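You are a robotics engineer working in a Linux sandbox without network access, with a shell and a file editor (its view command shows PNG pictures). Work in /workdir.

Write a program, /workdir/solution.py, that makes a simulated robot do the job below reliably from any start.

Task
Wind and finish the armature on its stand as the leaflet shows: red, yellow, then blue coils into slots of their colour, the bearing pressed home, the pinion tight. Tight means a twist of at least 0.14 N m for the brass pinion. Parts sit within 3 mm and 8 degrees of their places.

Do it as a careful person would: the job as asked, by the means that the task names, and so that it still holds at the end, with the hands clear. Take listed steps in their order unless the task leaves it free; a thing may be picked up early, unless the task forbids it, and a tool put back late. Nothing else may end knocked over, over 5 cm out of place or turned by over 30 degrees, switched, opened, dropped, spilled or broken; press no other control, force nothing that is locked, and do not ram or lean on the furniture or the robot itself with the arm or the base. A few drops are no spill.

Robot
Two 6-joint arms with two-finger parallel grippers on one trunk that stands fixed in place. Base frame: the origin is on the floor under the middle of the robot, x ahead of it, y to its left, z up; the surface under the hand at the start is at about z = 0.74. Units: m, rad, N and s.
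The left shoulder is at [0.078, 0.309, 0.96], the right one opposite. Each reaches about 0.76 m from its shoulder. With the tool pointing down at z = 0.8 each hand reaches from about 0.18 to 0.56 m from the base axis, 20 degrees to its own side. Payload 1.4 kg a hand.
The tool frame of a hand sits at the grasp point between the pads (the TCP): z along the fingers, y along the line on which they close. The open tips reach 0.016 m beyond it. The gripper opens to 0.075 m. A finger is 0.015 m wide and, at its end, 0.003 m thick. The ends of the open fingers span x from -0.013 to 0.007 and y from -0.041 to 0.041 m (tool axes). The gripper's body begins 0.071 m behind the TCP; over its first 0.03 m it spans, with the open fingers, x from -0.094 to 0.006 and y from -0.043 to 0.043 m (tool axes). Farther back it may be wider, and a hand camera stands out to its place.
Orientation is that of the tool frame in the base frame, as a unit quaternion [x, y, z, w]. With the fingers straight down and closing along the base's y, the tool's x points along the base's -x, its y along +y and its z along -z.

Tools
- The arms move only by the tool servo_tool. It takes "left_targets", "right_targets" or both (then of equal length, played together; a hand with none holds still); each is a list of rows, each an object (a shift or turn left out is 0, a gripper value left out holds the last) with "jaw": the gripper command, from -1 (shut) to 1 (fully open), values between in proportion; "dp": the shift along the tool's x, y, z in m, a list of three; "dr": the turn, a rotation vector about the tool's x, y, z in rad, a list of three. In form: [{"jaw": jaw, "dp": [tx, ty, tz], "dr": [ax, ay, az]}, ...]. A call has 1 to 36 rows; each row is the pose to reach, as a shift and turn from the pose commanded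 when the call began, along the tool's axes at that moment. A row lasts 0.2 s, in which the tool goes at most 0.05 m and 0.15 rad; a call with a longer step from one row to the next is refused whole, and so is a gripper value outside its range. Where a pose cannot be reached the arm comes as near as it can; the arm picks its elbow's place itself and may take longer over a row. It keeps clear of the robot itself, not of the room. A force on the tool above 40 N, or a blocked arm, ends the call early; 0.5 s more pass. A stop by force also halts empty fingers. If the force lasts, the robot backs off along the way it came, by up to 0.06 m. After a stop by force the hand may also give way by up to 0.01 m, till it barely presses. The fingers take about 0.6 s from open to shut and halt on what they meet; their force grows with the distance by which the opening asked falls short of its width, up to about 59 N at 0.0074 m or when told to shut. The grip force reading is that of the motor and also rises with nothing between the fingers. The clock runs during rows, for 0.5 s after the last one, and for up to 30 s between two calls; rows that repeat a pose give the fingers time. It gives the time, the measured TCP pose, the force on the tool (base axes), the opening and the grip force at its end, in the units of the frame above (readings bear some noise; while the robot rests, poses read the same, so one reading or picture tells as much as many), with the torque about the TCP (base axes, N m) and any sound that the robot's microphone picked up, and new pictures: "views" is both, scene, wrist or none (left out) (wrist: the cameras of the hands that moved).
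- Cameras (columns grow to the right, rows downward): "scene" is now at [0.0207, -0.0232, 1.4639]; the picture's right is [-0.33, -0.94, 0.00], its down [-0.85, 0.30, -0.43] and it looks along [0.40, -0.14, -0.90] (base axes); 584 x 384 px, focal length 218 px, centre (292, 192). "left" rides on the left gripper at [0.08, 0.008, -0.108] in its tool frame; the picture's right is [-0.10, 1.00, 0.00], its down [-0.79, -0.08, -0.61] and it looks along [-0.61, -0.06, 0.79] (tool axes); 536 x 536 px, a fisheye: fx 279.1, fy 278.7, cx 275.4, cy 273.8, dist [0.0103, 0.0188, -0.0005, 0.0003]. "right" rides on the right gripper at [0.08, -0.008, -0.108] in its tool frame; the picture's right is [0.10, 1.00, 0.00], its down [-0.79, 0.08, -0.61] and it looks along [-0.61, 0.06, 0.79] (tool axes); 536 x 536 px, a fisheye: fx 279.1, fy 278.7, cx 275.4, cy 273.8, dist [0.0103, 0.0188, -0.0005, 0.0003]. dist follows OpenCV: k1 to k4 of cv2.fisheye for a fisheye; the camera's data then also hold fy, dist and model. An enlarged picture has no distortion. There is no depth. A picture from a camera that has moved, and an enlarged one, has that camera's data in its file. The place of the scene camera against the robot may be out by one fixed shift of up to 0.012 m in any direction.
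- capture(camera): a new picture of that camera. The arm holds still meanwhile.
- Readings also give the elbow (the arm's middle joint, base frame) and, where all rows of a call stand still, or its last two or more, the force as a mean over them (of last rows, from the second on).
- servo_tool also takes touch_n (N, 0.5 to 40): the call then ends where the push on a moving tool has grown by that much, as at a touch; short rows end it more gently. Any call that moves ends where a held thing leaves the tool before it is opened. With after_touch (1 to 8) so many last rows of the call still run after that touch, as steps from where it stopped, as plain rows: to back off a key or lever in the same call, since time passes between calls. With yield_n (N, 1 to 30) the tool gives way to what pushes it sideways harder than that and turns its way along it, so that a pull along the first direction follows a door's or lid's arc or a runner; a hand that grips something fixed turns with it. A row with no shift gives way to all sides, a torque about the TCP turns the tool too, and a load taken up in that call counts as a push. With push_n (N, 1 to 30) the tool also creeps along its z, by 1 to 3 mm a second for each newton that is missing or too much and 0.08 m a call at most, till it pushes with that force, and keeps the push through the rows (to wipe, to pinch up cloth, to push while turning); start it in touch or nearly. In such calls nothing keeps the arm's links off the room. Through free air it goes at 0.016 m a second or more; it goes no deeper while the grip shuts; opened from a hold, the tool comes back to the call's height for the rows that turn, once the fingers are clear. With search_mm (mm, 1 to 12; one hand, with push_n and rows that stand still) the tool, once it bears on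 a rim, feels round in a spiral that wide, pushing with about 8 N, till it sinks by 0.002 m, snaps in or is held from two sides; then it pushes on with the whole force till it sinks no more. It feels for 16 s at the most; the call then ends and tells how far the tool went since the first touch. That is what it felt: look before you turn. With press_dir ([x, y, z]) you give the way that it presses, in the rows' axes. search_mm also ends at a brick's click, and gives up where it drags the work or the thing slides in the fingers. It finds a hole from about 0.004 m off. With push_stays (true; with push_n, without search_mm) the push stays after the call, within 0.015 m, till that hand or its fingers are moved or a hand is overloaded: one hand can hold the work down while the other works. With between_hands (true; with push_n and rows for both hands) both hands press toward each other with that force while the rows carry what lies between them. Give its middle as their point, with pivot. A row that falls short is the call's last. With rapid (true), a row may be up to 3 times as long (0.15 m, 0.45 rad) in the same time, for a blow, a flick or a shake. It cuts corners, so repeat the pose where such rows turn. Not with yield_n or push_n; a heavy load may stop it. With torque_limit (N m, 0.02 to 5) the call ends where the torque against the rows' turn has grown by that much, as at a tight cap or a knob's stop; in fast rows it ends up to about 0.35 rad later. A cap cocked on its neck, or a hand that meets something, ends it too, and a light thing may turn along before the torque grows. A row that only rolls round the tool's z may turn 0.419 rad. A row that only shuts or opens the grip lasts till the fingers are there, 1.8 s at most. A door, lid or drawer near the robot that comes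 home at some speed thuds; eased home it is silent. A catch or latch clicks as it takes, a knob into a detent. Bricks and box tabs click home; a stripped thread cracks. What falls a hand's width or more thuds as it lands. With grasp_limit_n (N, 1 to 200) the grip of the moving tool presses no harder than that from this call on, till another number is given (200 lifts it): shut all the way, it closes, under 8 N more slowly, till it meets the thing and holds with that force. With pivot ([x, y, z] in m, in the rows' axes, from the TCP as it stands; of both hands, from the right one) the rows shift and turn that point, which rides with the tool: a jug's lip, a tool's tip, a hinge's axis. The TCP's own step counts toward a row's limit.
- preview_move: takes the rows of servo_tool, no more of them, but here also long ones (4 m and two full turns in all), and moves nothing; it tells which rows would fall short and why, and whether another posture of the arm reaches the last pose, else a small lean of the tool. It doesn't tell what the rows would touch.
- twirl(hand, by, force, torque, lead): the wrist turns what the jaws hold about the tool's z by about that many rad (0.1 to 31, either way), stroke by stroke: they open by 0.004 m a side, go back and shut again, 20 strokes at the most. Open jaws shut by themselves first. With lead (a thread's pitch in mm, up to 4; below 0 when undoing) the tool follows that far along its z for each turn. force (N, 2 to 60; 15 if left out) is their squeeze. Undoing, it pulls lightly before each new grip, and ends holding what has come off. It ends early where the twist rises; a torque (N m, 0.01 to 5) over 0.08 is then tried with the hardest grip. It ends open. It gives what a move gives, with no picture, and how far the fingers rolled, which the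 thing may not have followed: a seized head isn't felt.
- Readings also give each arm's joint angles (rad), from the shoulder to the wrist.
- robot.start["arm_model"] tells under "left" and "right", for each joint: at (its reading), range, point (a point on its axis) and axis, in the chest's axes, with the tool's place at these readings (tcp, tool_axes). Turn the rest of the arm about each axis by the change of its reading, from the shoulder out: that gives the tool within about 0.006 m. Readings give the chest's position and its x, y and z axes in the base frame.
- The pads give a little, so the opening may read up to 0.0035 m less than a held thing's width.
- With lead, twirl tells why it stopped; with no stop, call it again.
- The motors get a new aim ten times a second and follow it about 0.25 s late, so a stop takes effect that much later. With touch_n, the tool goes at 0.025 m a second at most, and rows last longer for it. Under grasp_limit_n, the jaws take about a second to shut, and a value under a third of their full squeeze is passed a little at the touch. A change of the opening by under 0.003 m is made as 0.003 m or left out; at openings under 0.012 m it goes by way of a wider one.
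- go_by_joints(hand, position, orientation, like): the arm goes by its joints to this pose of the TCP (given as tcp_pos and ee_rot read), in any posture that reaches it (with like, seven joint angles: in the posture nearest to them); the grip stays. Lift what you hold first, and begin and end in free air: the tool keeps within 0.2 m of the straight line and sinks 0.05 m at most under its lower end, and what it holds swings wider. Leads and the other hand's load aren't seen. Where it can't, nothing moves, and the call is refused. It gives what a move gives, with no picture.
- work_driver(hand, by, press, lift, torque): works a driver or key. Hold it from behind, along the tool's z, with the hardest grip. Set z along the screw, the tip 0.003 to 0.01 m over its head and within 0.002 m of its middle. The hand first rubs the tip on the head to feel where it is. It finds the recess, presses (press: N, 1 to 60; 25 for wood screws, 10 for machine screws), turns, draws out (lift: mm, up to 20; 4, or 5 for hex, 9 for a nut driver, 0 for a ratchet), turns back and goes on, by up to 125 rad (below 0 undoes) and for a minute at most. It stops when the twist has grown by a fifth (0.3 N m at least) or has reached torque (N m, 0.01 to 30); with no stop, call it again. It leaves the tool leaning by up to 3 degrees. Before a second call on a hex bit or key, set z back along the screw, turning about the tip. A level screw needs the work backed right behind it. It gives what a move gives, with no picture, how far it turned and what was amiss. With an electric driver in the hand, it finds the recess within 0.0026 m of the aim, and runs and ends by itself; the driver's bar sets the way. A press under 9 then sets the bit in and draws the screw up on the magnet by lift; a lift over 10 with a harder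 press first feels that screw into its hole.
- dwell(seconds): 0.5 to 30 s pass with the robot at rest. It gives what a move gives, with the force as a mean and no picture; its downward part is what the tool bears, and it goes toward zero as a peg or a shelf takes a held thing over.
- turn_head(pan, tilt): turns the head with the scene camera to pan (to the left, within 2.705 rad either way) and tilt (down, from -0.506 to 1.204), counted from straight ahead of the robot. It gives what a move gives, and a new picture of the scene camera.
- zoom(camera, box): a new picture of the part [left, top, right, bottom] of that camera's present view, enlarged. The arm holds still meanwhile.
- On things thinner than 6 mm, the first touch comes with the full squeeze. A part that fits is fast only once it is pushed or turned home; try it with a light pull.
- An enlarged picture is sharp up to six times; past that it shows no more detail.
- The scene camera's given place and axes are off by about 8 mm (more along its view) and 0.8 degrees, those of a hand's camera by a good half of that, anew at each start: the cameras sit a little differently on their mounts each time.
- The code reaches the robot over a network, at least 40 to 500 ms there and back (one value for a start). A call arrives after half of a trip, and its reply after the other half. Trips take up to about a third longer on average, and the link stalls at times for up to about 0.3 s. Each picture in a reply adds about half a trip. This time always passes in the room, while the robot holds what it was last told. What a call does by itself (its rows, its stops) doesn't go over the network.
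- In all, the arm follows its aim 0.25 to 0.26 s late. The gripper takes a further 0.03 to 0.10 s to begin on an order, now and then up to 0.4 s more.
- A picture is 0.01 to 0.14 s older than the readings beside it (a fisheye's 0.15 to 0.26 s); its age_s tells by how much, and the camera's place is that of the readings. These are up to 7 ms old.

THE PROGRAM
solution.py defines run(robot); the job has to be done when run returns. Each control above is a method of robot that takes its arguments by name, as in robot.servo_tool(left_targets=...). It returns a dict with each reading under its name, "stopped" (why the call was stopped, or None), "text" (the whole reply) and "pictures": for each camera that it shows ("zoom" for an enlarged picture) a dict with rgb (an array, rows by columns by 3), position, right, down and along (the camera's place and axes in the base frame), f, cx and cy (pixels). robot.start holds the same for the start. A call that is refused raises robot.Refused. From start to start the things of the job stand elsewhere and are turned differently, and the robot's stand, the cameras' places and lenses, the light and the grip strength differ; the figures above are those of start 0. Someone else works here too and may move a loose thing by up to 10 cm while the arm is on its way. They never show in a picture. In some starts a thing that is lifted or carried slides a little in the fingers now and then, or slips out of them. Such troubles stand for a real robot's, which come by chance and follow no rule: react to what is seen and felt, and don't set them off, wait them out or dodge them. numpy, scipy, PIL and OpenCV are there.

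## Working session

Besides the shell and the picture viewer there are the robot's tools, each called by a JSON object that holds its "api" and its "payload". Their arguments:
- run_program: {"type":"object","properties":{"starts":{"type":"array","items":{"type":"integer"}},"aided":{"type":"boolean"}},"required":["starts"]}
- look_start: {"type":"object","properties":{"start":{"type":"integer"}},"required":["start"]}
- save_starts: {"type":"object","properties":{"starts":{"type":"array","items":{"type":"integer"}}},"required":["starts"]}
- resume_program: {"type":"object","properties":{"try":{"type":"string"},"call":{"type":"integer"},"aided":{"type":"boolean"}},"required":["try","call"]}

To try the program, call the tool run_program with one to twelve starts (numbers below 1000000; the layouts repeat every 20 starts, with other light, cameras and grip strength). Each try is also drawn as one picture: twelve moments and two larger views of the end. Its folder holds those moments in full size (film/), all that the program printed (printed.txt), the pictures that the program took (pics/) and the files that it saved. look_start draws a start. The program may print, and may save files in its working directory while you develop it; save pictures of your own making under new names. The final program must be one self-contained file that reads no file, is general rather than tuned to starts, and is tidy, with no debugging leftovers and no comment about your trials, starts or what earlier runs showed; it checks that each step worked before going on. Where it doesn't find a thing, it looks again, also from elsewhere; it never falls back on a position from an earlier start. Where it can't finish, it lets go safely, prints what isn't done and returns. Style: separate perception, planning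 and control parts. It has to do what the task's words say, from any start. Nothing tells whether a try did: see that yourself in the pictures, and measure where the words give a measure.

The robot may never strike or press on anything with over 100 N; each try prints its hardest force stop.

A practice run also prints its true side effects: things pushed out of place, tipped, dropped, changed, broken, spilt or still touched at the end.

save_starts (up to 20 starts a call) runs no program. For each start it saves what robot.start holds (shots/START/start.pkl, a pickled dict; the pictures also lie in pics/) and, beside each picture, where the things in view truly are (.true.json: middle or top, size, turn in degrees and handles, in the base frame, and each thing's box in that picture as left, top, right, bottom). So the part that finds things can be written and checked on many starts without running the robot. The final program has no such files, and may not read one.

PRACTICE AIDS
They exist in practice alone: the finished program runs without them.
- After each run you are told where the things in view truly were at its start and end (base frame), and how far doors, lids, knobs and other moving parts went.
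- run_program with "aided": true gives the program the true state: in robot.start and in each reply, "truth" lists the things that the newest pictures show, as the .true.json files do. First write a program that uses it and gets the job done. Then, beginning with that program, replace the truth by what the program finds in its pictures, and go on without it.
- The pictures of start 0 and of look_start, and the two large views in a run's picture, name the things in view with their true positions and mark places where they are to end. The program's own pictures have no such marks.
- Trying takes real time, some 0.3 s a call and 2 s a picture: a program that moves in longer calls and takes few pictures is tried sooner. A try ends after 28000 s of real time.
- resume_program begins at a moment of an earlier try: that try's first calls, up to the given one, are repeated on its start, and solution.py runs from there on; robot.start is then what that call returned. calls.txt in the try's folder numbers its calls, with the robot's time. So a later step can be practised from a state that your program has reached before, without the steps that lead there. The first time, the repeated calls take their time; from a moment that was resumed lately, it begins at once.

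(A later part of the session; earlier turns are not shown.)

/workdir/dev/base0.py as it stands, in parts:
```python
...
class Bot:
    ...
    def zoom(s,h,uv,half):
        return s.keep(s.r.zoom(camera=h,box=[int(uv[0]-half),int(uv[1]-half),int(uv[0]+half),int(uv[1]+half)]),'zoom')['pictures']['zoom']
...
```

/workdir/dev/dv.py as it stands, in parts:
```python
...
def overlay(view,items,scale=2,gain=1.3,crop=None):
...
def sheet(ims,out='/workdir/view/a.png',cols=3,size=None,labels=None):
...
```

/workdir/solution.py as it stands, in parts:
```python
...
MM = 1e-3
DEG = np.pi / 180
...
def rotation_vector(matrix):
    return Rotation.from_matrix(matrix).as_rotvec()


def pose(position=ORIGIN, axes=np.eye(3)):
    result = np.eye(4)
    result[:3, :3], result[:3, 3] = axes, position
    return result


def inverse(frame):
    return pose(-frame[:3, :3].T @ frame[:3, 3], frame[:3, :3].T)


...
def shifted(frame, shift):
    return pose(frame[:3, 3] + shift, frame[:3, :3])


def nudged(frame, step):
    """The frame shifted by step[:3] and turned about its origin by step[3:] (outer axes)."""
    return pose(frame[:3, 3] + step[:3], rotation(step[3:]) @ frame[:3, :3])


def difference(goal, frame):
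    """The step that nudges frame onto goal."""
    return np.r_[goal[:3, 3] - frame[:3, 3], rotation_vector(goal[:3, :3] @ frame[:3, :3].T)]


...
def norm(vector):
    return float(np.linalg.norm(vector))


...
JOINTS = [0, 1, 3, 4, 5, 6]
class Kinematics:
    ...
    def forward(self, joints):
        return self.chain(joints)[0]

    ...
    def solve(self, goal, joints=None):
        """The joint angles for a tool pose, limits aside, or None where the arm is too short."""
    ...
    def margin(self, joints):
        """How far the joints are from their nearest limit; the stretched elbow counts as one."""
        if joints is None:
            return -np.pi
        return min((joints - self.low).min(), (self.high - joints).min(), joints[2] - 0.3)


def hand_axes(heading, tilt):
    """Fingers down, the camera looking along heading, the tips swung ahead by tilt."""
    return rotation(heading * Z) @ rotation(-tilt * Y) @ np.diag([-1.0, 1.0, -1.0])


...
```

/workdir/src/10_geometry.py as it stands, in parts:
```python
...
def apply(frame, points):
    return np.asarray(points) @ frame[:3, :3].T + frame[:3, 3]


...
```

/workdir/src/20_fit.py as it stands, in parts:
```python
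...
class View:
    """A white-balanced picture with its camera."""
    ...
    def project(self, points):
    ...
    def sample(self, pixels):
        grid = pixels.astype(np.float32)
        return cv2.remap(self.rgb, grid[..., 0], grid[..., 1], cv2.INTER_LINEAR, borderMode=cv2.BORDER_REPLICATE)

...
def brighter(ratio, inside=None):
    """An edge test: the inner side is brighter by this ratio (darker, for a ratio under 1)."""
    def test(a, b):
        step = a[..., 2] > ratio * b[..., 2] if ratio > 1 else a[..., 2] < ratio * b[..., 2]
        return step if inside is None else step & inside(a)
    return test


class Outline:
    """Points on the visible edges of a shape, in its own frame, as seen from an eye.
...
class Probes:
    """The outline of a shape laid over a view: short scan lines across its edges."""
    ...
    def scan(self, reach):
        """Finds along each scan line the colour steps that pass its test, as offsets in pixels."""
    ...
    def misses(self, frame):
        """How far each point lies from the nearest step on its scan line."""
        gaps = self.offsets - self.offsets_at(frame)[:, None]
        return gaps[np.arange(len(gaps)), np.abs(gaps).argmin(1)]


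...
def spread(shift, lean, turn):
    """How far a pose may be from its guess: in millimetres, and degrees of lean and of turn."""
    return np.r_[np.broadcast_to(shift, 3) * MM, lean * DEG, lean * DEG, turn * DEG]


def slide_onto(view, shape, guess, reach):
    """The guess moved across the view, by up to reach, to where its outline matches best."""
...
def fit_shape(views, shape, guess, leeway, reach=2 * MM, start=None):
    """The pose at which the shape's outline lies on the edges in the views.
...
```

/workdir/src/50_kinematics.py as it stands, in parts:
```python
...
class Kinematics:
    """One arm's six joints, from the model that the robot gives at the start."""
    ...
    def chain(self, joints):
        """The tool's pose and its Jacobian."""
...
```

View /workdir/view/a.png

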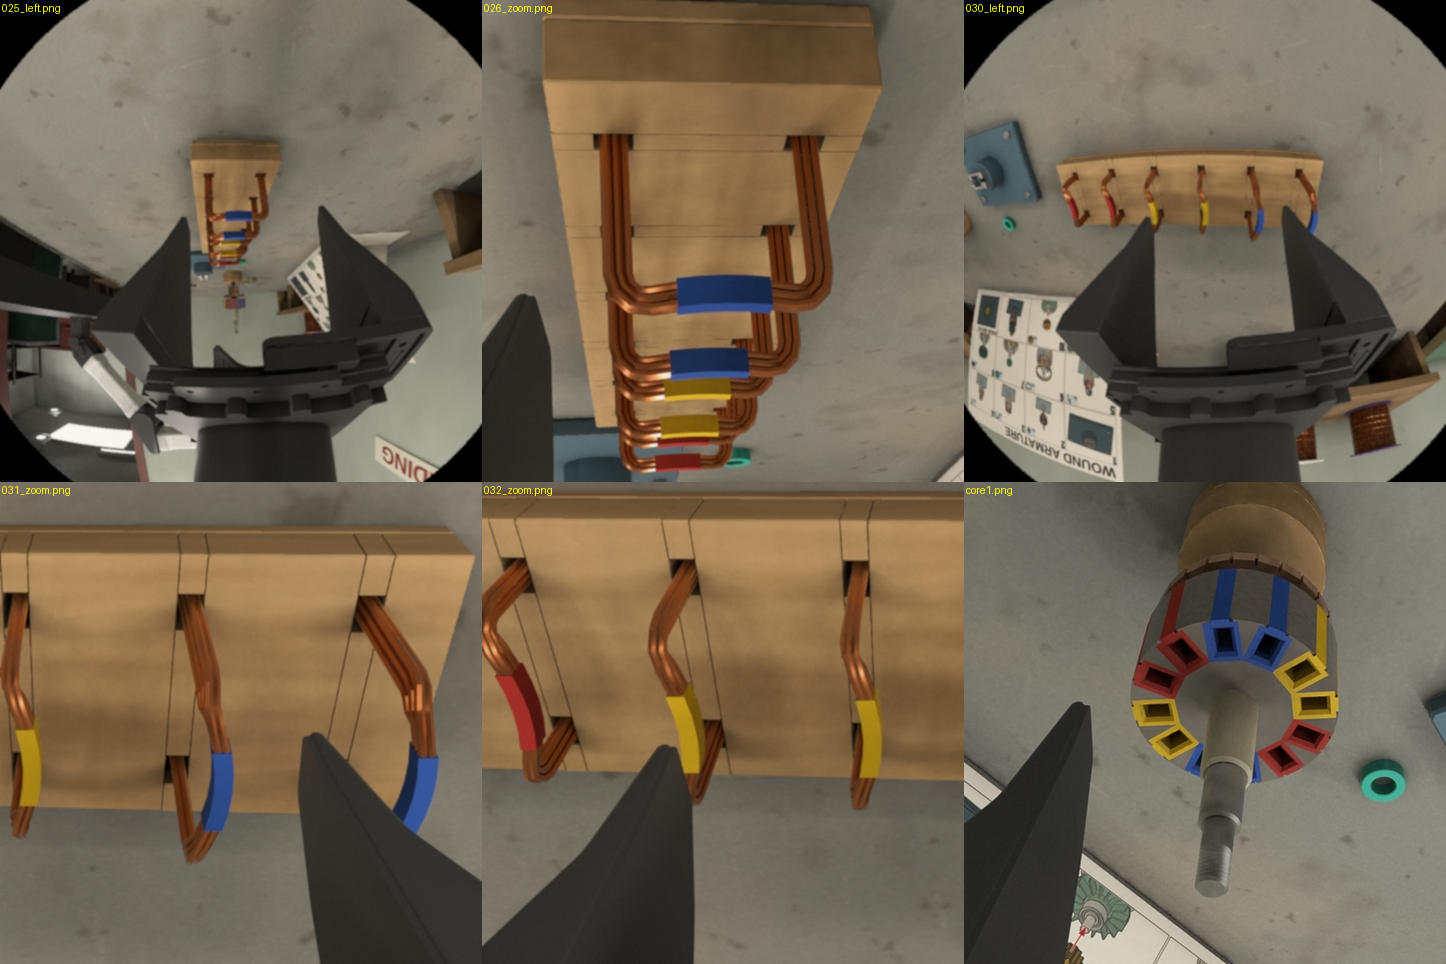

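View /workdir/view/b.png

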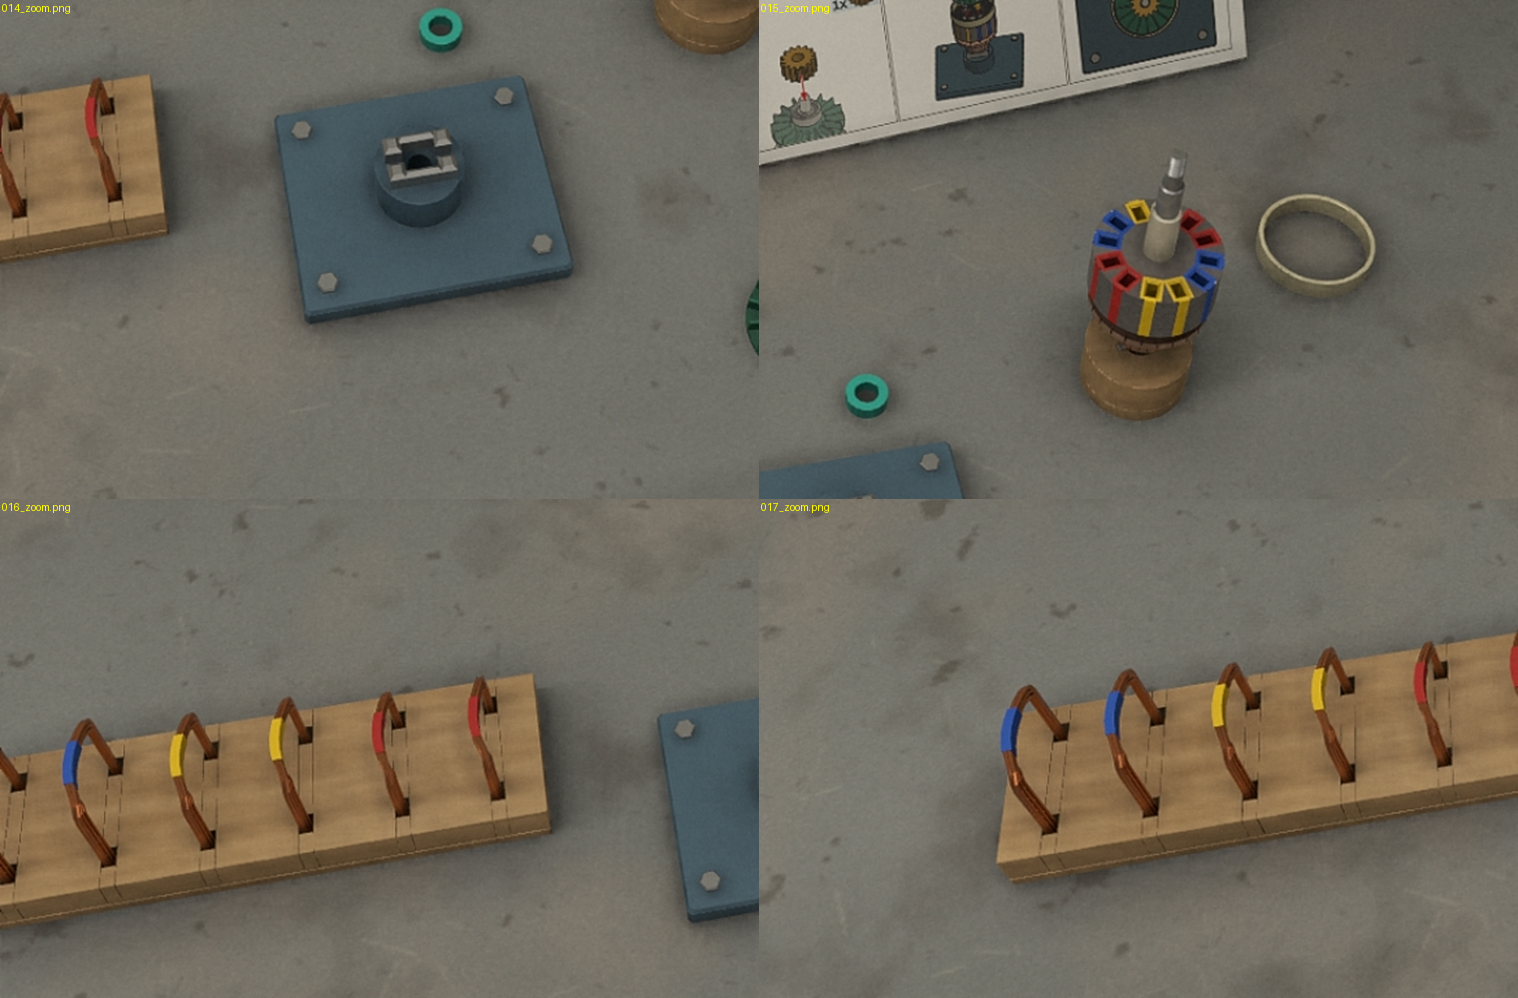

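```bash
cd /workdir; cat > dev/an8.py <<'E'
exec(open('/workdir/dev/dv.py').read())
for run,s in (('007_start0',0),('007_start5',5)):
    rec=pickle.load(open(f'runs/{run}/rec.pkl','rb')); st=pickle.load(open(f'shots/{s}/start.pkl','rb'))
    K=Kinematics(st,'right'); 
    E=np.array([r[3][-1]-r[2] for r in rec]); T=np.array([K.chain(r[2])[1].T@r[4] for r in rec])
    for j in range(6):
        A=np.c_[E[:,j],np.ones(len(E))]; c=np.linalg.lstsq(A,T[:,j],rcond=None)[0]
        print(j+1,'kp %.1f off %.3f res %.3f Nm; range of E %.1f'%(c[0],c[1],(T[:,j]-A@c).std(),E[:,j].std()*1e3), 'first',E[0,j]*1e3,T[0,j])
print(np.degrees(K.low),np.degrees(K.high)); print(K.points,K.axes,K.tool)
E
python3 dev/an8.py; cat dev/enum1.py | head -40; cat runs/007_start0/calls.txt | head -8; python3 -c "
import pickle
s=pickle.load(open('/workdir/shots/0/start.pkl','rb')); print(s.keys()); print(s['text'][:1500])"
```

```text
1 kp -29.0 off -0.001 res 0.202 Nm; range of E 1.9 first 7.0060832883360735 -0.49137704782689323
2 kp -25.2 off 0.188 res 0.364 Nm; range of E 3.2 first 21.681798917041917 -0.6879959496557526
3 kp -59.2 off 0.106 res 0.584 Nm; range of E 3.1 first 12.012454809351869 -0.5586623133504613
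4 kp 7.2 off 0.157 res 0.390 Nm; range of E 3.7 first -33.08817278417764 -0.03522575929660149
5 kp -4.5 off 0.050 res 0.085 Nm; range of E 2.2 first 14.236846486354038 0.11337815841567847
6 kp -5.2 off -0.010 res 0.038 Nm; range of E 3.0 first -23.08579707429223 0.013188335823875644
1 kp -43.4 off -0.007 res 0.210 Nm; range of E 1.7 first 2.172968411809806 0.3444811564220298
2 kp -3.6 off 0.315 res 0.382 Nm; range of E 3.3 first 25.57806041971322 1.1523780924459037
3 kp -63.6 off 0.131 res 0.631 Nm; range of E 3.2 first -25.30124856546245 2.611469685150703
4 kp -9.5 off 0.167 res 0.423 Nm; range of E 3.1 first -26.235798979832303 1.8459674105901782
5 kp -6.8 off 0.079 res 0.090 Nm; range of E 2.6 first 20.974592980235187 -0.10512640447299056
6 kp -4.3 off -0.027 res 0.036 Nm; range of E 3.1 first 28.756261763961817 -0.12019270568843177
[-148.  -88.    2.  -88.    2. -118.] [173. 118. 175.  88. 178. 118.]
[[ 0.06  -0.3    0.919]
 [ 0.075 -0.313  0.96 ]
 [ 0.097 -0.33   1.223]
 [ 0.29  -0.49   1.207]
 [ 0.321 -0.515  1.133]
 [ 0.29  -0.49   1.098]] [[ 0.     0.     1.   ]
 [ 0.637  0.771  0.   ]
 [ 0.637  0.771  0.   ]
 [ 0.637  0.771  0.   ]
 [-0.771  0.637  0.008]
 [-0.009  0.003 -1.   ]] [[-1.     0.016 -0.009  0.245]
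 [ 0.016  1.     0.003 -0.489]
 [ 0.009  0.003 -1.     0.967]
 [ 0.     0.     0.     1.   ]]
import pickle,sys,json
sys.path.insert(0,'dev')
from base0 import *; from kin0 import *
st=pickle.load(open('shots/0/start.pkl','rb'))
def marg(K,p,R,sh):
    a=np.arctan2(p[1]-sh,p[0]-0.06)
    best=-9
    for q6 in (-1.5,0,1.5):
        q0=np.array([K.ax[0][2]*a,0.7,1.2,1.0,1.57,q6])
        q,e=K.ik(np.array(p),R,q0)
        q[5]=(q[5]+np.pi)%(2*np.pi)-np.pi
        if e<1e-4: best=max(best,K.margin(q).min()); break
    return best
tilts=list(range(-50,61,10))
def ok(m): return '%4d'%np.degrees(m) if m>0 else '   .'
for h,sh in (('right',-0.3),('left',0.3)):
    K=Kin(st,h)
    print(h,'stand');print('      ',' '.join('%4d'%t for t in tilts))
    for yaw in range(-180,180,30):
        print('%5d '%yaw,' '.join(ok(min(marg(K,[0.45,-0.10,z],att(yaw,t),sh) for z in (0.86,0.90))) for t in tilts))
    for y in (0.038,0.08,0.122,0.164,0.206,0.248):
        print(h,'rack',y)
        for yaw in (-90,0,90,180):
            print('%5d '%yaw,' '.join(ok(min(marg(K,[0.495,y,z],att(yaw,t),sh) for z in (0.79,0.83))) for t in tilts))
1 3.6 s servo_tool
2 4.8 s servo_tool
3 6.1 s servo_tool
4 7.3 s servo_tool
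5 8.7 s servo_tool
6 9.9 s servo_tool
7 11.3 s servo_tool
8 12.5 s servo_tool
dict_keys(['stopped', 'text', 'clock', 'left_tcp_pos', 'left_ee_rot', 'left_force', 'left_torque', 'left_width', 'left_finger_force', 'left_joint angles', 'left_elbow', 'right_tcp_pos', 'right_ee_rot', 'right_force', 'right_torque', 'right_width', 'right_finger_force', 'right_joint angles', 'right_elbow', 'chest position', 'chest axes', 'head pan, tilt', 'pictures', 'arm_model'])
clock: 0.0
left_tcp_pos: [0.2759, 0.4402, 0.9685]
left_ee_rot: [-0.005, 1.0, -0.001, -0.015]
left_force: [-0.1, 0.5, -0.1]
left_torque: [-0.01, 0.0, 0.02]
left_width: 0.075
left_finger_force: 0.1
left_joint angles: [-0.489, 0.115, 0.0, 1.754, 1.299, 1.583, -0.478]
left_elbow: [0.1042, 0.3241, 1.2221]
right_tcp_pos: [0.2929, -0.1605, 1.0193]
right_ee_rot: [-0.005, 1.0, 0.012, 0.002]
right_force: [0.0, 0.2, 1.0]
right_torque: [0.04, 0.0, 0.0]
right_width: 0.075
right_finger_force: 0.0
right_joint angles: [0.457, 0.143, 0.0, 1.515, 1.47, 1.552, 0.449]
right_elbow: [0.1121, -0.274, 1.2211]
chest position: [0.0, 0.0, 0.9599]
chest axes: [[1.0, 0.0004, 0.0], [-0.0004, 1.0, 0.0], [0.0, 0.0, 1.0]]
head pan, tilt: [-0.335, 1.129]
```

```bash
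cd /workdir; cat > src/60_arm.py <<'E'
# ======================================================================================
# Control: one arm with soft, sticky joints
# ======================================================================================

class Unfinished(Exception):
    """A step that could not be done."""


class Arm:
    """Moves one arm by its joints, leading each by as much as its friction holds it back."""

    OPEN = 75 * MM
    STEP, TURN, ROWS = 0.045, 0.135, 36
    SAG = np.array([0, -5.5, -5, 0, 0, 0]) * 1e-3
    FRICTION = np.array([9, 33, 20, 24, 20, 17]) * 1e-3
    PRELOAD = np.array([4, 0, 0, 0, 7, 7]) * 1e-3

    def __init__(self, robot, side):
        self.robot, self.side = robot, side
        self.kinematics = Kinematics(robot.start, side)
        self.aim = self.kinematics.home.copy()
        self.leads = {sign: self.SAG + sign * self.FRICTION for sign in (-1, 1)}
        self.note(robot.start)

    def note(self, reply):
        """Takes in the readings of a reply; the joint angles are refined by the finer pose reading."""
        read = lambda name: np.array(reply[f"{self.side}_{name}"], float)
        coarse = read("joint angles")[JOINTS]
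        tool, jacobian = self.kinematics.chain(coarse)
        miss = difference(pose(read("tcp_pos"), Rotation.from_quat(read("ee_rot")).as_matrix()), tool)
        weights = np.repeat([3.0, 0.5], 3)
        self.joints = coarse + np.linalg.lstsq(np.vstack([jacobian * weights[:, None], np.eye(6)]),
                                               np.r_[miss * weights, np.zeros(6)], rcond=None)[0]
        self.tool = self.kinematics.forward(self.joints)
        self.force, self.width, self.reply = read("force"), float(read("width")), reply

    def send(self, aims, opening=None, **options):
        """Plays these joint aims, a row each; a step too long for one row is split."""
        aims = np.clip(aims, self.kinematics.low + 0.004, self.kinematics.high - 0.004)
        rows, last = [], self.aim
        for aim in aims:
            step = difference(self.kinematics.forward(aim), self.kinematics.forward(last))
            count = int(max(norm(step[:3]) / self.STEP, norm(step[3:]) / self.TURN)) + 1
            rows += [last + (aim - last) * (k + 1) / count for k in range(count)]
            last = aim
        jaw = {} if opening is None else {"jaw": float(np.clip(2 * opening / self.OPEN - 1, -1, 1))}
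        for first in range(0, len(rows), self.ROWS):
            part = rows[first:first + self.ROWS]
            back = inverse(self.kinematics.forward(self.aim))
            steps = [back @ self.kinematics.forward(aim) for aim in part]
            targets = [{"dp": step[:3, 3].tolist(), "dr": rotation_vector(step[:3, :3]).tolist(), **jaw} for step in steps]
            self.note(self.robot.servo_tool(**{f"{self.side}_targets": targets}, **options))
            self.aim = part[-1]
            if self.reply["stopped"]:
                return False
        return True

    def resting(self, joints):
        """The aim at which friction holds these joint angles with room to either side."""
        return joints + (self.leads[1] + self.leads[-1]) / 2 + self.PRELOAD

    def led(self, path):
        """The aims that draw the joints along this path, which begins where they are."""
        aims, lead = [], self.resting(0.0)
        for before, after in zip(path, path[1:]):
            moving = (np.abs(after - before) > 2e-4) & (np.abs(path - path[0]).max(0) > 1.5e-3)
            turned = np.where(moving, np.where(after > before, self.leads[1], self.leads[-1]), lead)
            if not aims:
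                aims.append(before + lead + 0.85 * (turned - lead))
            lead = turned
            aims.append(after + lead)
        return aims

    def follow(self, path, opening=None, learn=True):
        """Runs along a joint path and comes to rest at its end."""
        path = np.array([self.joints, *path])
        aims = self.led(path)
        if not self.send(aims + [aims[-1], self.resting(path[-1])], opening):
            raise Unfinished(f"the {self.side} arm was stopped: {self.reply['stopped']}")
        if learn:
            way, miss = path[-1] - path[-2], np.clip(path[-1] - self.joints, -0.01, 0.01)
            for sign in (-1, 1):
                self.leads[sign] += 0.4 * miss * ((sign * way > 2e-4) & (sign * (path[-1] - path[0]) > 0.012))

    def joints_for(self, goal):
        joints = self.kinematics.solve(goal)
        if self.kinematics.margin(joints) < 0:
            raise Unfinished(f"the {self.side} arm cannot reach {goal[:3, 3].round(3)}")
        return joints

    def shares(self, goal, pace, least=1):
        """The parts of the way to a goal at the end of each row, easing in and out."""
        step = difference(goal, self.tool)
        count = max(least, int(np.ceil(1.3 * max(norm(step[:3]) / pace, norm(step[3:]) / (3 * pace)))))
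        even = np.arange(1, count + 1) / count
        return even - 0.3 * np.sin(2 * np.pi * even) / (2 * np.pi)

    def travel(self, goal, opening=None, pace=0.035):
        """Goes to a pose through free air."""
        way = self.joints_for(goal) - self.joints
        shares = self.shares(goal, pace, int(np.abs(way).max() / (3 * pace)) + 1)
        self.follow(self.joints + shares[:, None] * way, opening)

    def line(self, goal, pace):
        step, joints, path = difference(goal, self.tool), self.joints, []
        for share in self.shares(goal, pace):
            joints = self.kinematics.solve(nudged(self.tool, share * step), joints)
            if self.kinematics.margin(joints) < 0:
                raise Unfinished(f"the {self.side} arm cannot reach {goal[:3, 3].round(3)}")
            path.append(joints)
        return path

    def slide(self, goal, opening=None, pace=0.008, learn=True):
        """Goes to a pose along a straight line."""
        self.follow(self.line(goal, pace), opening, learn)

    def set_jaw(self, opening, rows=1, **options):
        self.send([self.aim] * rows, opening, **options)


E
cat > build.sh <<'E'
#!/bin/sh
# usage: build.sh [extra.py]   (extra replaces the final run())
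cd /workdir; cat src/*.py $1 > solution.py; python3 -m py_compile solution.py
E
chmod +x build.sh
cat > dev/e5.py <<'E'
import pickle
def run(robot):
    np.set_printoptions(precision=1,suppress=True,linewidth=200)
    R=Arm(robot,'right'); L=Arm(robot,'left')
    def rep(a,goal,tag):
        e=difference(goal,a.tool); print(tag,e[:3]*1e3,np.degrees(e[3:]),(a.joints_for(goal)-a.joints)*1e3,a.force)
    for a in (R,L):
        for w in (75,50,25,10,0):
            a.set_jaw(w*MM,5); print(a.width)
            pickle.dump((robot.capture(camera=a.side)['pictures'][a.side],a.tool,a.width),open(f'f_{a.side}{w}.pkl','wb'))
            if w in (25,0): pickle.dump((robot.zoom(camera=a.side,box=[205,170,345,310])['pictures']['zoom'],a.tool,a.width),open(f'z_{a.side}{w}.pkl','wb'))
    g=pose([0.43,-0.105,0.90],hand_axes(20*DEG,15*DEG))
    R.travel(g,75*MM); rep(R,g,'travel')
    R.slide(g); rep(R,g,'again')
    for k in range(3):
        for d in ([0,0,-0.03],[0.01,0,0],[0,0.01,0],[-0.01,-0.01,0.03]):
            g=shifted(g,d); R.slide(g); rep(R,g,'slide')
    print(R.leads[1]*1e3,R.leads[-1]*1e3)
    g=pose([0.35,-0.2,0.95],hand_axes(0*DEG,15*DEG))
    r=robot.go_by_joints(hand='right',position=g[:3,3].tolist(),orientation=Rotation.from_matrix(g[:3,:3]).as_quat().tolist()); print(r['text'][:300]); R.note(r); rep(R,g,'gbj'); R.aim=R.joints_for(g)
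    for d in ([0,0,-0.03],[0.01,0,0],[0,0.01,0],[-0.01,-0.01,0.03]):
        g=shifted(g,d); R.slide(g); rep(R,g,'slide')
    r=robot.go_by_joints(hand='right',position=g[:3,3].tolist(),orientation=Rotation.from_matrix(g[:3,:3]).as_quat().tolist()); R.note(r); rep(R,g,'gbj'); R.aim=R.joints_for(g)
    for d in ([0,0,-0.03],[0.01,0,0],[0,0.01,0],[-0.01,-0.01,0.03]):
        g=shifted(g,d); R.slide(g); rep(R,g,'slide')
    # side view of the right fingers from the left camera
    g=pose([0.36,-0.02,0.90],hand_axes(0*DEG,0*DEG)); R.travel(g,30*MM)
    gl=pose([0.36,0.13,0.86],hand_axes(-90*DEG,45*DEG)); L.travel(shifted(gl,[0,0.05,0.06]),75*MM); L.travel(gl)
    for k,h in enumerate((0,60,90)):
        R.travel(pose([0.36,-0.04,0.83],hand_axes(h*DEG,0*DEG)))
        p=robot.capture(camera='left')['pictures']['left']; u=View(p).project(R.tool[:3,3]+0.01*Z)
        pickle.dump((robot.zoom(camera='left',box=[int(u[0]-70),int(u[1]-70),int(u[0]+70),int(u[1]+70)])['pictures']['zoom'],R.tool,R.width),open(f's{k}.pkl','wb'))
E
./build.sh dev/e5.py
```

```text
(no output)
```

{"api": "run_program", "payload": {"starts": [0]}}

```text
start 0: the program ran to its end; ended at 112 s after 60 calls; force stops 0; side effects: none; picture: runs/008_start0/film.png
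truly, at the start (base frame, m): unwound core middle [0.53, -0.26, 0.828], turned -70.0 degrees; red sleeved coil middle [0.495, 0.038, 0.768], turned 0.0 degrees; red sleeved coil middle [0.495, 0.08, 0.768], turned 0.0 degrees; yellow sleeved coil middle [0.495, 0.122, 0.772], turned 0.0 degrees; yellow sleeved coil middle [0.495, 0.164, 0.772], turned 0.0 degrees; blue sleeved coil middle [0.495, 0.206, 0.776], turned 0.0 degrees; blue sleeved coil middle [0.495, 0.248, 0.776], turned 0.0 degrees; binding band middle [0.587, -0.376, 0.746], turned -82.0 degrees; shaft collar middle [0.541, -0.127, 0.744], turned -74.0 degrees; cooling fan middle [0.365, -0.255, 0.745], turned -73.0 degrees; ball bearing middle [0.405, -0.44, 0.744], turned -118.0 degrees; brass pinion middle [0.394, -0.352, 0.749], turned -117.0 degrees
truly, at the end (base frame, m): unwound core middle [0.53, -0.26, 0.828], turned -70.0 degrees; red sleeved coil middle [0.495, 0.038, 0.768], turned 0.0 degrees; red sleeved coil middle [0.495, 0.08, 0.768], turned 0.0 degrees; yellow sleeved coil middle [0.495, 0.122, 0.772], turned 0.0 degrees; yellow sleeved coil middle [0.495, 0.164, 0.772], turned 0.0 degrees; blue sleeved coil middle [0.495, 0.206, 0.776], turned 0.0 degrees; blue sleeved coil middle [0.495, 0.248, 0.776], turned 0.0 degrees; binding band middle [0.587, -0.376, 0.746], turned -82.0 degrees; shaft collar middle [0.541, -0.127, 0.744], turned -74.0 degrees; cooling fan middle [0.365, -0.255, 0.745], turned -73.0 degrees; ball bearing middle [0.405, -0.44, 0.744], turned -118.0 degrees; brass pinion middle [0.394, -0.352, 0.749], turned -117.0 degrees; leaflet middle [0.801, -0.17, 0.873], turned -84.0 degrees
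5
0.025
0.01
0.0
travel [2.3 1.9 0.8] [ 0.3 -0.8  0.2] [  2.3  -2.6   1.8 -13.6   1.8  -2. ] [ 1.2 -0.1 -0.8]
again [ 0.2  0.4 -0.3] [ 0.2 -0.  -0. ] [-0.5 -0.4  1.8 -3.5 -2.8  0.8] [ 0.2 -0.7 -0.6]
slide [-0.9 -0.4 -0.8] [-0.   0.2 -0. ] [-0.2  0.7  1.9  1.4 -1.1  0.5] [ 0.2  0.  -0.5]
slide [-0.7 -1.4 -0. ] [-0.2  0.3 -0.2] [-1.7  0.5 -1.1  6.5  1.2  0.9] [-2.5 -1.  -1.3]
slide [0.3 0.1 0.1] [ 0.1  0.1 -0. ] [-1.1  2.2 -3.9  2.8 -2.4 -0.2] [ 0.4 -0.2 -0.8]
slide [ 0.2 -1.4 -1. ] [ 0.1  0.1 -0.1] [-4.3 -0.2  4.3 -3.1 -3.3 -1.1] [ 0.2 -0.3 -0.9]
slide [ 0.  -1.1 -0.4] [-0.   0.1 -0. ] [-2.7 -0.2  2.  -0.4 -1.3 -2.3] [-0.4  0.2 -0.2]
slide [-0.1 -1.2 -0.6] [0.  0.5 0.1] [-4.   5.  -6.3  8.5 -5.6 -4.6] [-1.3 -0.8 -0.5]
slide [ 0.5 -0.5 -0.2] [ 0.1 -0.  -0.1] [-1.9 -0.2  1.4 -2.6 -0.7  0. ] [-2.8 -1.8 -1.9]
slide [-0.9 -1.8 -3.8] [-0.3  0.7 -0.2] [-3.4  7.8  2.4  2.1 -1.3  0.8] [-0.1 -0.9  0.6]
slide [ 0.7 -0.7  0.8] [ 0.1  0.1 -0.2] [-3.   0.9 -4.8  4.7 -1.5  0.8] [-3.  -1.7 -1. ]
slide [-0.6 -0.9 -0.3] [-0.2  0.1 -0. ] [-0.7 -0.   0.8  2.8  1.2 -0.9] [-0.9 -1.3 -1.4]
slide [ 0.5 -0.   0.2] [ 0.1  0.  -0.2] [-1.2  0.8 -1.9  0.7 -0.7  3. ] [-1.1 -2.  -0.1]
slide [ 0.  -0.4 -0.4] [ 0.1 -0.1  0. ] [-1.2 -2.3  5.3 -5.  -1.3 -1.4] [-1.2 -1.1 -0.4]
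[ 8.3 30.3 14.6 29.  20.7 18.1] [-10.9 -36.4 -28.7 -27.1 -20.  -19.7]
clock: 66.1
left_tcp_pos: [0.2762, 0.4401, 0.9685]
left_ee_rot: [-0.005, 1.0, -0.001, -0.015]
left_force: [0.1, -0.2, 0.0]
left_torque: [0.03, 0.03, 0.03]
left_width: 0.0
left_finger_force: 45.3
left_joint angles: [-0.489, 0.115, 0.0, 1.754, 1.299, 1.583, -0.478]
left_elbow: [0.1042, 0.3241, 1.2221]
gbj [-8.8 -4.7 -4.8] [-1.2  1.8 -2. ] [ 0.7 -1.1 16.6 23.8 18.5 31.4] [2.6 0.8 1.9]
slide [-0.1 -1.1  1.6] [ 0.2 -0.3 -0.4] [-4.  -8.6  3.1 -0.3 -0.6  3. ] [ 0.4  0.4 -1.2]
slide [0.5 0.1 1.6] [ 0.1 -0.3 -0.1] [-0.5 -4.3 -1.4  0.5 -0.5  1.3] [-0.6 -1.  -0.7]
slide [-1.1 -0.5 -0.5] [ 0.1 -0.3  0.1] [-0.2 -8.5 12.2 -8.7 -0.1 -1.2] [2.7 0.5 0.6]
slide [ 0.2 -0.2 -1.3] [ 0.2  0.2 -0.2] [-3.2  3.9  1.  -1.9 -3.9  1.2] [-0.6 -0.1 -0.2]
gbj [ 0.3 -0.2 -1.2] [ 0.2  0.2 -0.2] [-3.2  3.7  0.8 -1.9 -3.9  1.2] [ 0.5 -0.1  0.2]
slide [0.2 0.1 0.8] [ 0.1 -0.2 -0.1] [-0.2 -3.9  1.2 -1.8  0.1  1.3] [ 0.8  0.4 -1.1]
slide [-1.4  0.2  0.3] [0.1 0.  0.1] [ 1.  -4.7  4.2  0.8 -2.   0.4] [ 2.1  0.7 -0.5]
slide [1.6 0.6 0.3] [ 0.2 -0.1  0.1] [-1.   3.2 -4.5 -2.2 -2.8 -2.9] [ 0.2  0.5 -1.2]
slide [ 0.6  0.  -1.4] [-0.1  0.3 -0.1] [-0.3  7.2 -2.4  0.1  0.6  0.9] [ 0.3  0.2 -0.4]
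```

```bash
cd /workdir; cat > dev/t.py <<'E'
exec(open('/workdir/dev/dv.py').read())
L=lambda n:pickle.load(open(f'runs/008_start0/{n}.pkl','rb'))
ims=[np.clip(L(n)[0]['rgb']*1.5,0,255).astype(np.uint8) for n in ('s0','s1','s2','f_right75','z_right25','z_right0')]
sheet(ims,cols=3)
E
python3 dev/t.py
```

```text
(no output)
```

View /workdir/view/a.png

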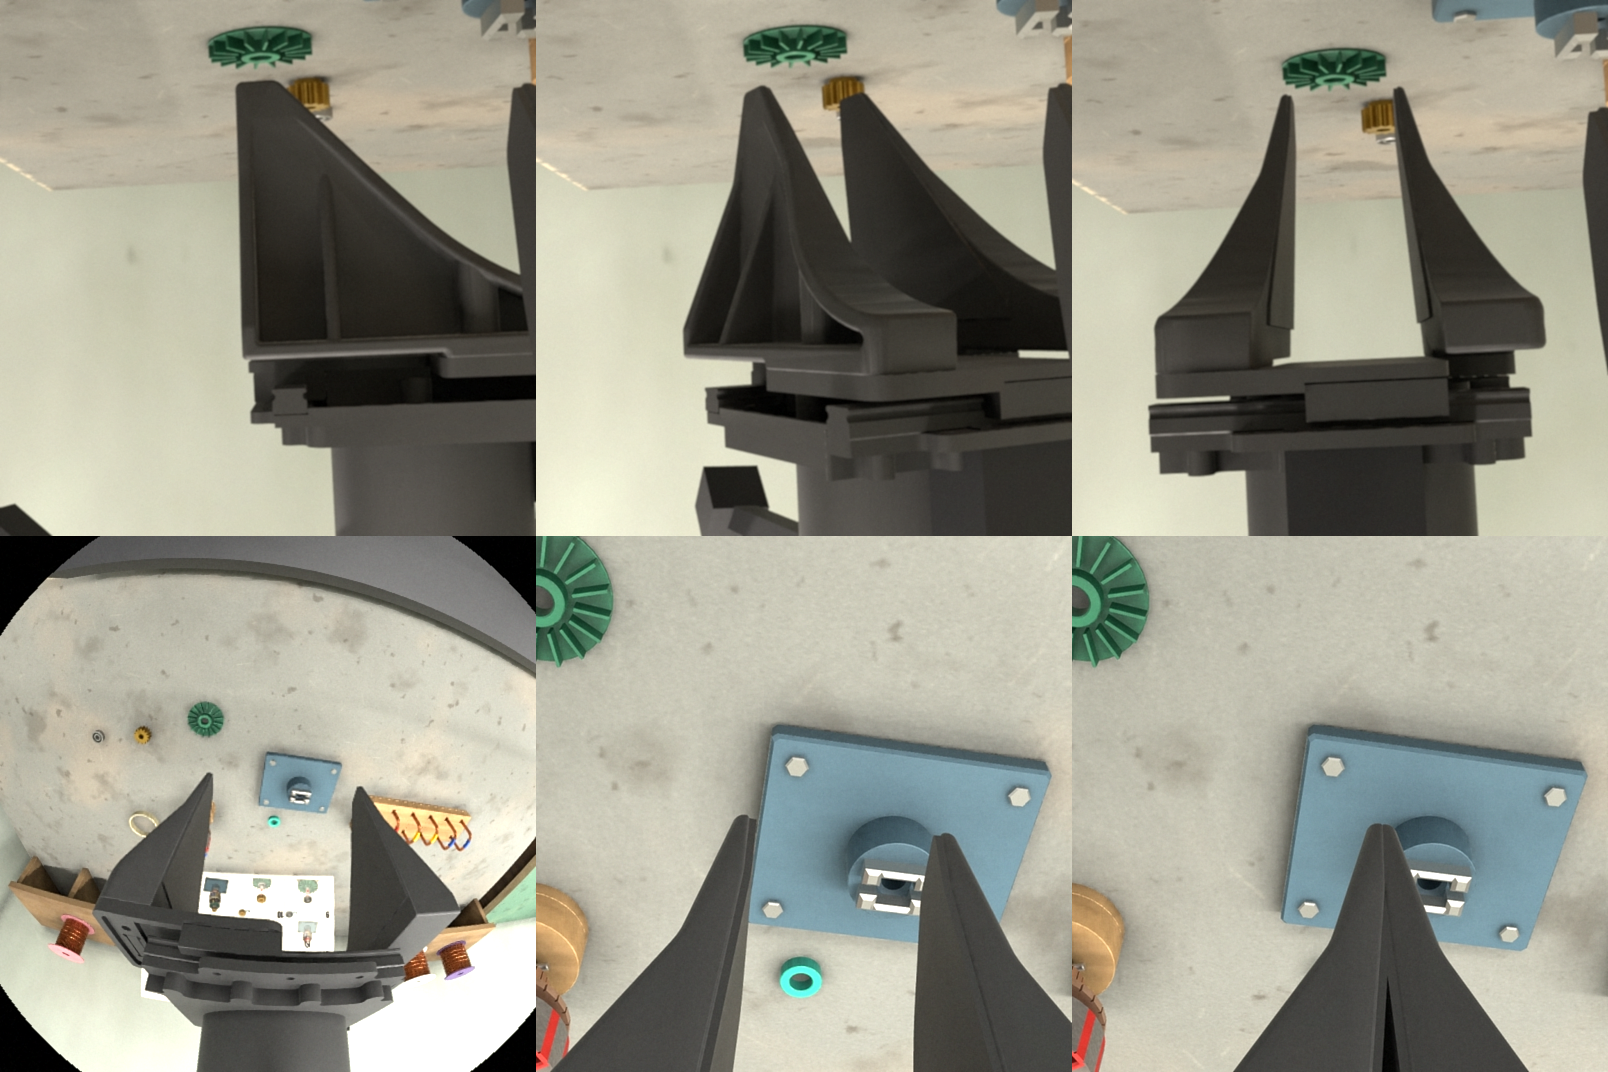

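```bash
cd /workdir; cat > dev/cal4.py <<'E'
exec(open('/workdir/dev/cal.py').read())
from scipy.optimize import least_squares
L=lambda n:pickle.load(open(f'runs/008_start0/{n}.pkl','rb'))
DARK=brighter(0.72)
ZO=[14.5,5,-4,-12,-22,-34]; ZI=[14.5,5,-5,-15,-27]
def shape_for(P,w):
    def shape(eye):
        o=Outline(eye)
        for s in (-1,1):
            pts=[np.array([P['x0']+P['xs']*(14.5-z),s*(w/2+P['t%d'%i]),z]) for i,z in enumerate(ZO)]
            for a,b in zip(pts,pts[1:]): o.line(a,b,-s*Y,DARK,1.5)
            o.line([P['x0']-0.5,s*(w/2+0.9),16],[P['x0']-0.5,s*(w/2+2.1),16],-Z,DARK,0.3)
            if s*(s*w/2-o.eye[1])>3:
                pts=[np.array([P['x%d'%(i+1)],s*(w/2+P['u']+P['us']*(14.5-z)),z]) for i,z in enumerate(ZI)]
                for a,b in zip(pts,pts[1:]): o.line(a,b,s*Y,DARK,1.5)
        return o
    return shape
P=dict(x0=6,xs=0,t0=3,t1=5.5,t2=8,t3=11,t4=18,t5=25,x1=-4,x2=-13,x3=-23,x4=-33,x5=-46,u=0,us=0)
data=[(h,View(L(f'{k}_{h}{w}')[0]),L(f'{k}_{h}{w}')[1],L(f'{k}_{h}{w}')[2]*1e3) for h in ('right','left') for k,w in (('f',75),('f',50),('f',25),('f',10),('z',25),('z',0))]
off={}
for h in ('right','left'):
    _,v,T,w=[d for d in data if d[0]==h][1]
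    g,s=slide_onto(v,shape_for(P,w),T,0.012); off[h]=np.r_[(inverse(T)@g)[:3,3],0,0,0]; print(h,s,off[h])
free=[k for k in P if k not in ('x0','xs')]
def frame(T,o): return T@nudged(np.eye(4),o)
def unpack(x): return dict(P,**dict(zip(free,x[12:]))),{'right':x[:6]*1e-3,'left':x[6:12]*1e-3}
x=np.r_[off['right']*1e3,off['left']*1e3,[P[k] for k in free]]; x0=x.copy()
for reach in (12,8,6,4,3,3,2,2):
    Q,O=unpack(x); A=np.diag(np.r_[[1/8]*3,[1/8]*3,[1/8]*3,[1/8]*3,[1/4]*len(free)])**2; b=A@(np.r_[np.zeros(12),x0[12:]]-x)
    for h,v,T,w in data:
        pr=Probes(v,shape_for(Q,w),frame(T,O[h])); rr=reach*(2 if v.dist is None else 1); pr.scan(rr+2); m=pr.misses(frame(T,O[h])); W=np.maximum(1-(m/rr)**2,0)**2*(1 if v.dist is None else 2)
        J=[]
        for i in range(len(x)):
            for eps in (1e-2,-1e-2,1e-3,-1e-3,1e-4):
                y=x.copy(); y[i]+=eps; Q2,O2=unpack(y); q=Probes(v,shape_for(Q2,w),frame(T,O2[h]))
                if len(q.pixels)==len(pr.pixels) and np.abs(q.pixels-pr.pixels).max()<0.3: break
            J.append(((q.pixels-pr.pixels)*pr.normals).sum(1)/eps)
        J=np.column_stack(J); A+=J.T@(W[:,None]*J); b+=J.T@(W*m)
    x=x+np.linalg.solve(A,b)
Q,O=unpack(x); print(x[:12]); print({k:round(v,2) for k,v in Q.items()})
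sheet([overlay(v,[(shape_for(Q,w),frame(T,O[h]))],crop=20) for h,v,T,w in data[:6]],size=500,cols=3)
res={'left':[],'right':[]}
for s in range(20):
    st=pickle.load(open(f'shots/{s}/start.pkl','rb'))
    for h in res:
        v=View(st['pictures'][h]); T=pose(st[h+'_tcp_pos'],Rotation.from_quat(st[h+'_ee_rot']).as_matrix())
        g,sc=slide_onto(v,shape_for(Q,75),T,0.014); f=fit_shape([v],shape_for(Q,75),T,spread(6,0.6,0.6),4*MM,g)
        d=inverse(T)@f.pose; res[h].append(np.r_[d[:3,3]*1e3,np.degrees(rotation_vector(d[:3,:3])),f.share])
for h in res: a=np.array(res[h]); print(h,a.mean(0),a.std(0),a[:,6].min()); print(a[0])
E
python3 dev/cal4.py
```

```text
right 0.5395001273295232 [-0.001  0.005 -0.001  0.     0.     0.   ]
left 0.42888557891273027 [0.    0.005 0.    0.    0.    0.   ]
[  4.485   4.346  -8.025 -27.923 -10.435 -13.94    9.851   3.536  -9.285  -0.65   -2.984  11.925]
{'x0': 6, 'xs': 0, 't0': np.float64(1.96), 't1': np.float64(3.57), 't2': np.float64(5.11), 't3': np.float64(6.69), 't4': np.float64(10.84), 't5': np.float64(15.7), 'x1': np.float64(-11.3), 'x2': np.float64(-24.37), 'x3': np.float64(-32.62), 'x4': np.float64(-42.1), 'x5': np.float64(-53.06), 'u': np.float64(-0.32), 'us': np.float64(0.06)}
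left [-0.137 -0.71  -2.773  0.296 -0.498  0.553  0.775] [2.611 2.763 4.95  0.304 0.465 0.279 0.181] 0.4935064935064935
[ 2.983  0.26   0.678 -0.002  0.138  0.629  0.506]
right [ 1.571  0.51  -4.471 -0.341 -0.573 -0.552  0.794] [2.566 3.255 4.454 0.381 0.522 0.299 0.182] 0.45454545454545453
[ 3.547  4.131 -8.803 -1.387 -0.94  -0.624  0.916]
```

View /workdir/view/a.png

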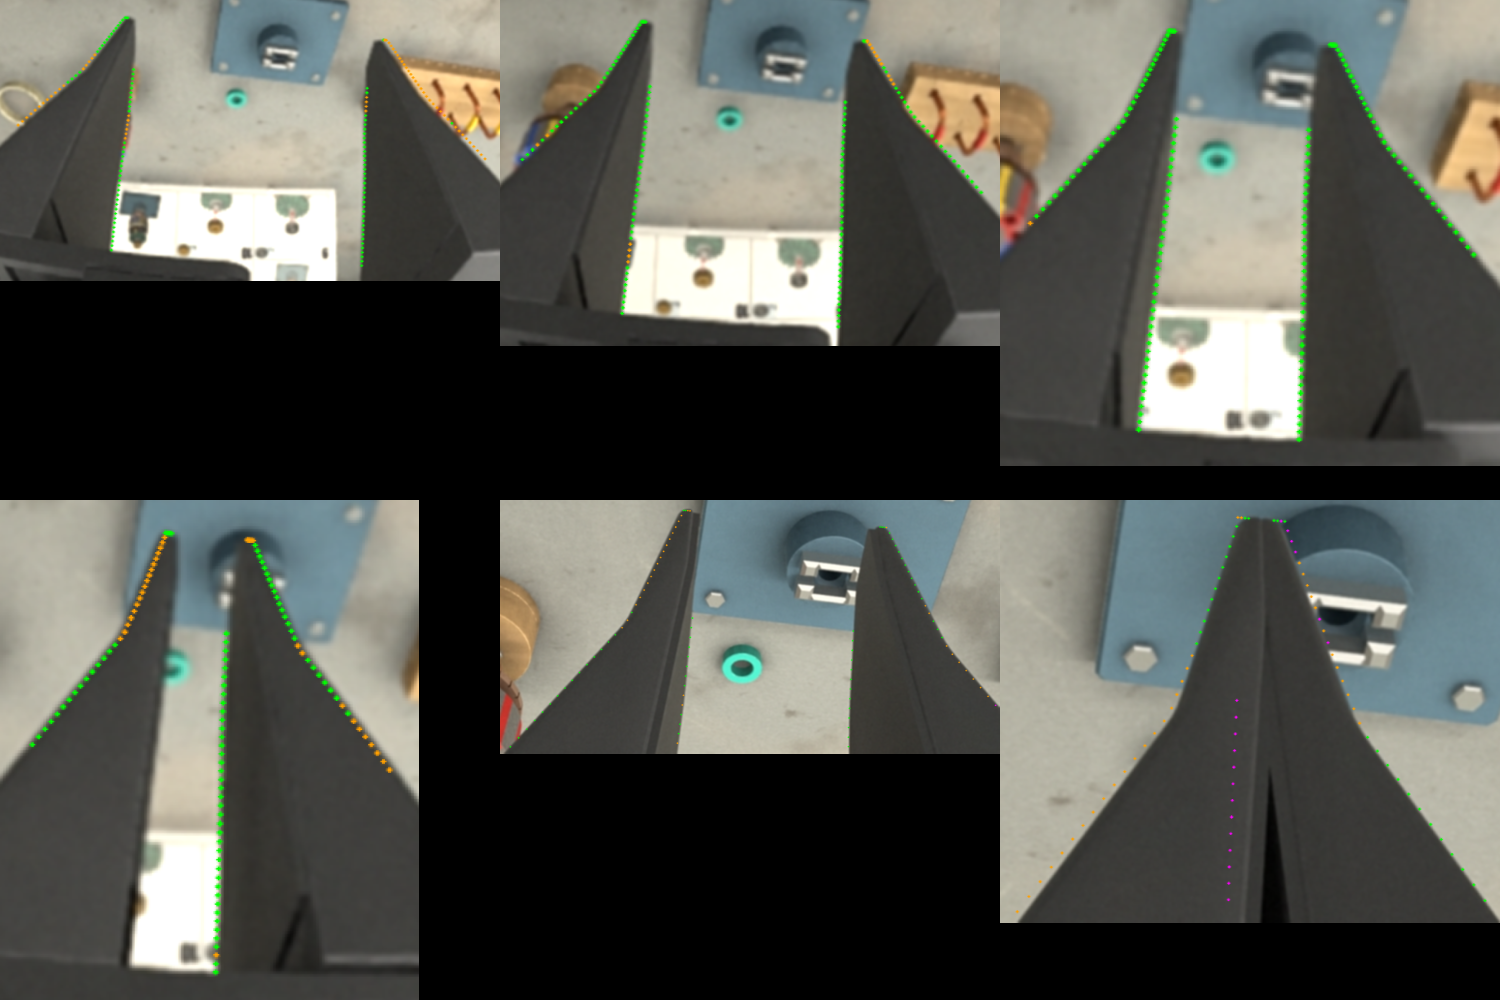

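```bash
cd /workdir; cat > dev/t.py <<'E'
exec(open('/workdir/dev/dv.py').read())
L=lambda n:pickle.load(open(f'runs/008_start0/{n}.pkl','rb'))
ims=[]
for h in ('right','left'):
  for n in ('f_%s75','f_%s50','f_%s25','f_%s10','f_%s0','z_%s25'):
    p,T,w=L(n%h); v=View(p)
    # re-project on the tool plane x=6
    ys=np.arange(-56,56,0.2); zs=np.arange(26,-10,-0.2); G=np.stack(np.broadcast_arrays(6.0,ys[None],zs[:,None]),-1)*MM
    im=np.clip(v.sample(v.project(apply(T,G)))*1.6,0,255).astype(np.uint8)
    for y in (-w*500,w*500): cv2.line(im,(int((y+56)*5),0),(int((y+56)*5),200),(255,0,0),1)
    cv2.line(im,(0,50),(600,50),(255,0,0),1); ims.append(im); print(n%h,w,p.get('age_s'),(inverse(T)@v.pose)[:3,3])
sheet([ims[i//2+6*(i%2)] for i in range(12)],cols=2)
E
python3 dev/t.py
```

```text
f_right75 0.075 0.173 [ 0.08  -0.008 -0.108]
f_right50 0.05 0.187 [ 0.08  -0.008 -0.108]
f_right25 0.025 0.164 [ 0.08  -0.008 -0.108]
f_right10 0.01 0.161 [ 0.08  -0.008 -0.108]
f_right0 0.0 0.169 [ 0.08  -0.008 -0.108]
z_right25 0.025 0.177 [ 0.08  -0.008 -0.108]
f_left75 0.075 0.189 [ 0.081  0.007 -0.108]
f_left50 0.05 0.2 [ 0.081  0.008 -0.108]
f_left25 0.025 0.174 [ 0.081  0.008 -0.108]
f_left10 0.01 0.197 [ 0.081  0.008 -0.108]
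f_left0 0.0 0.188 [ 0.081  0.008 -0.108]
z_left25 0.025 0.2 [ 0.081  0.008 -0.108]
```

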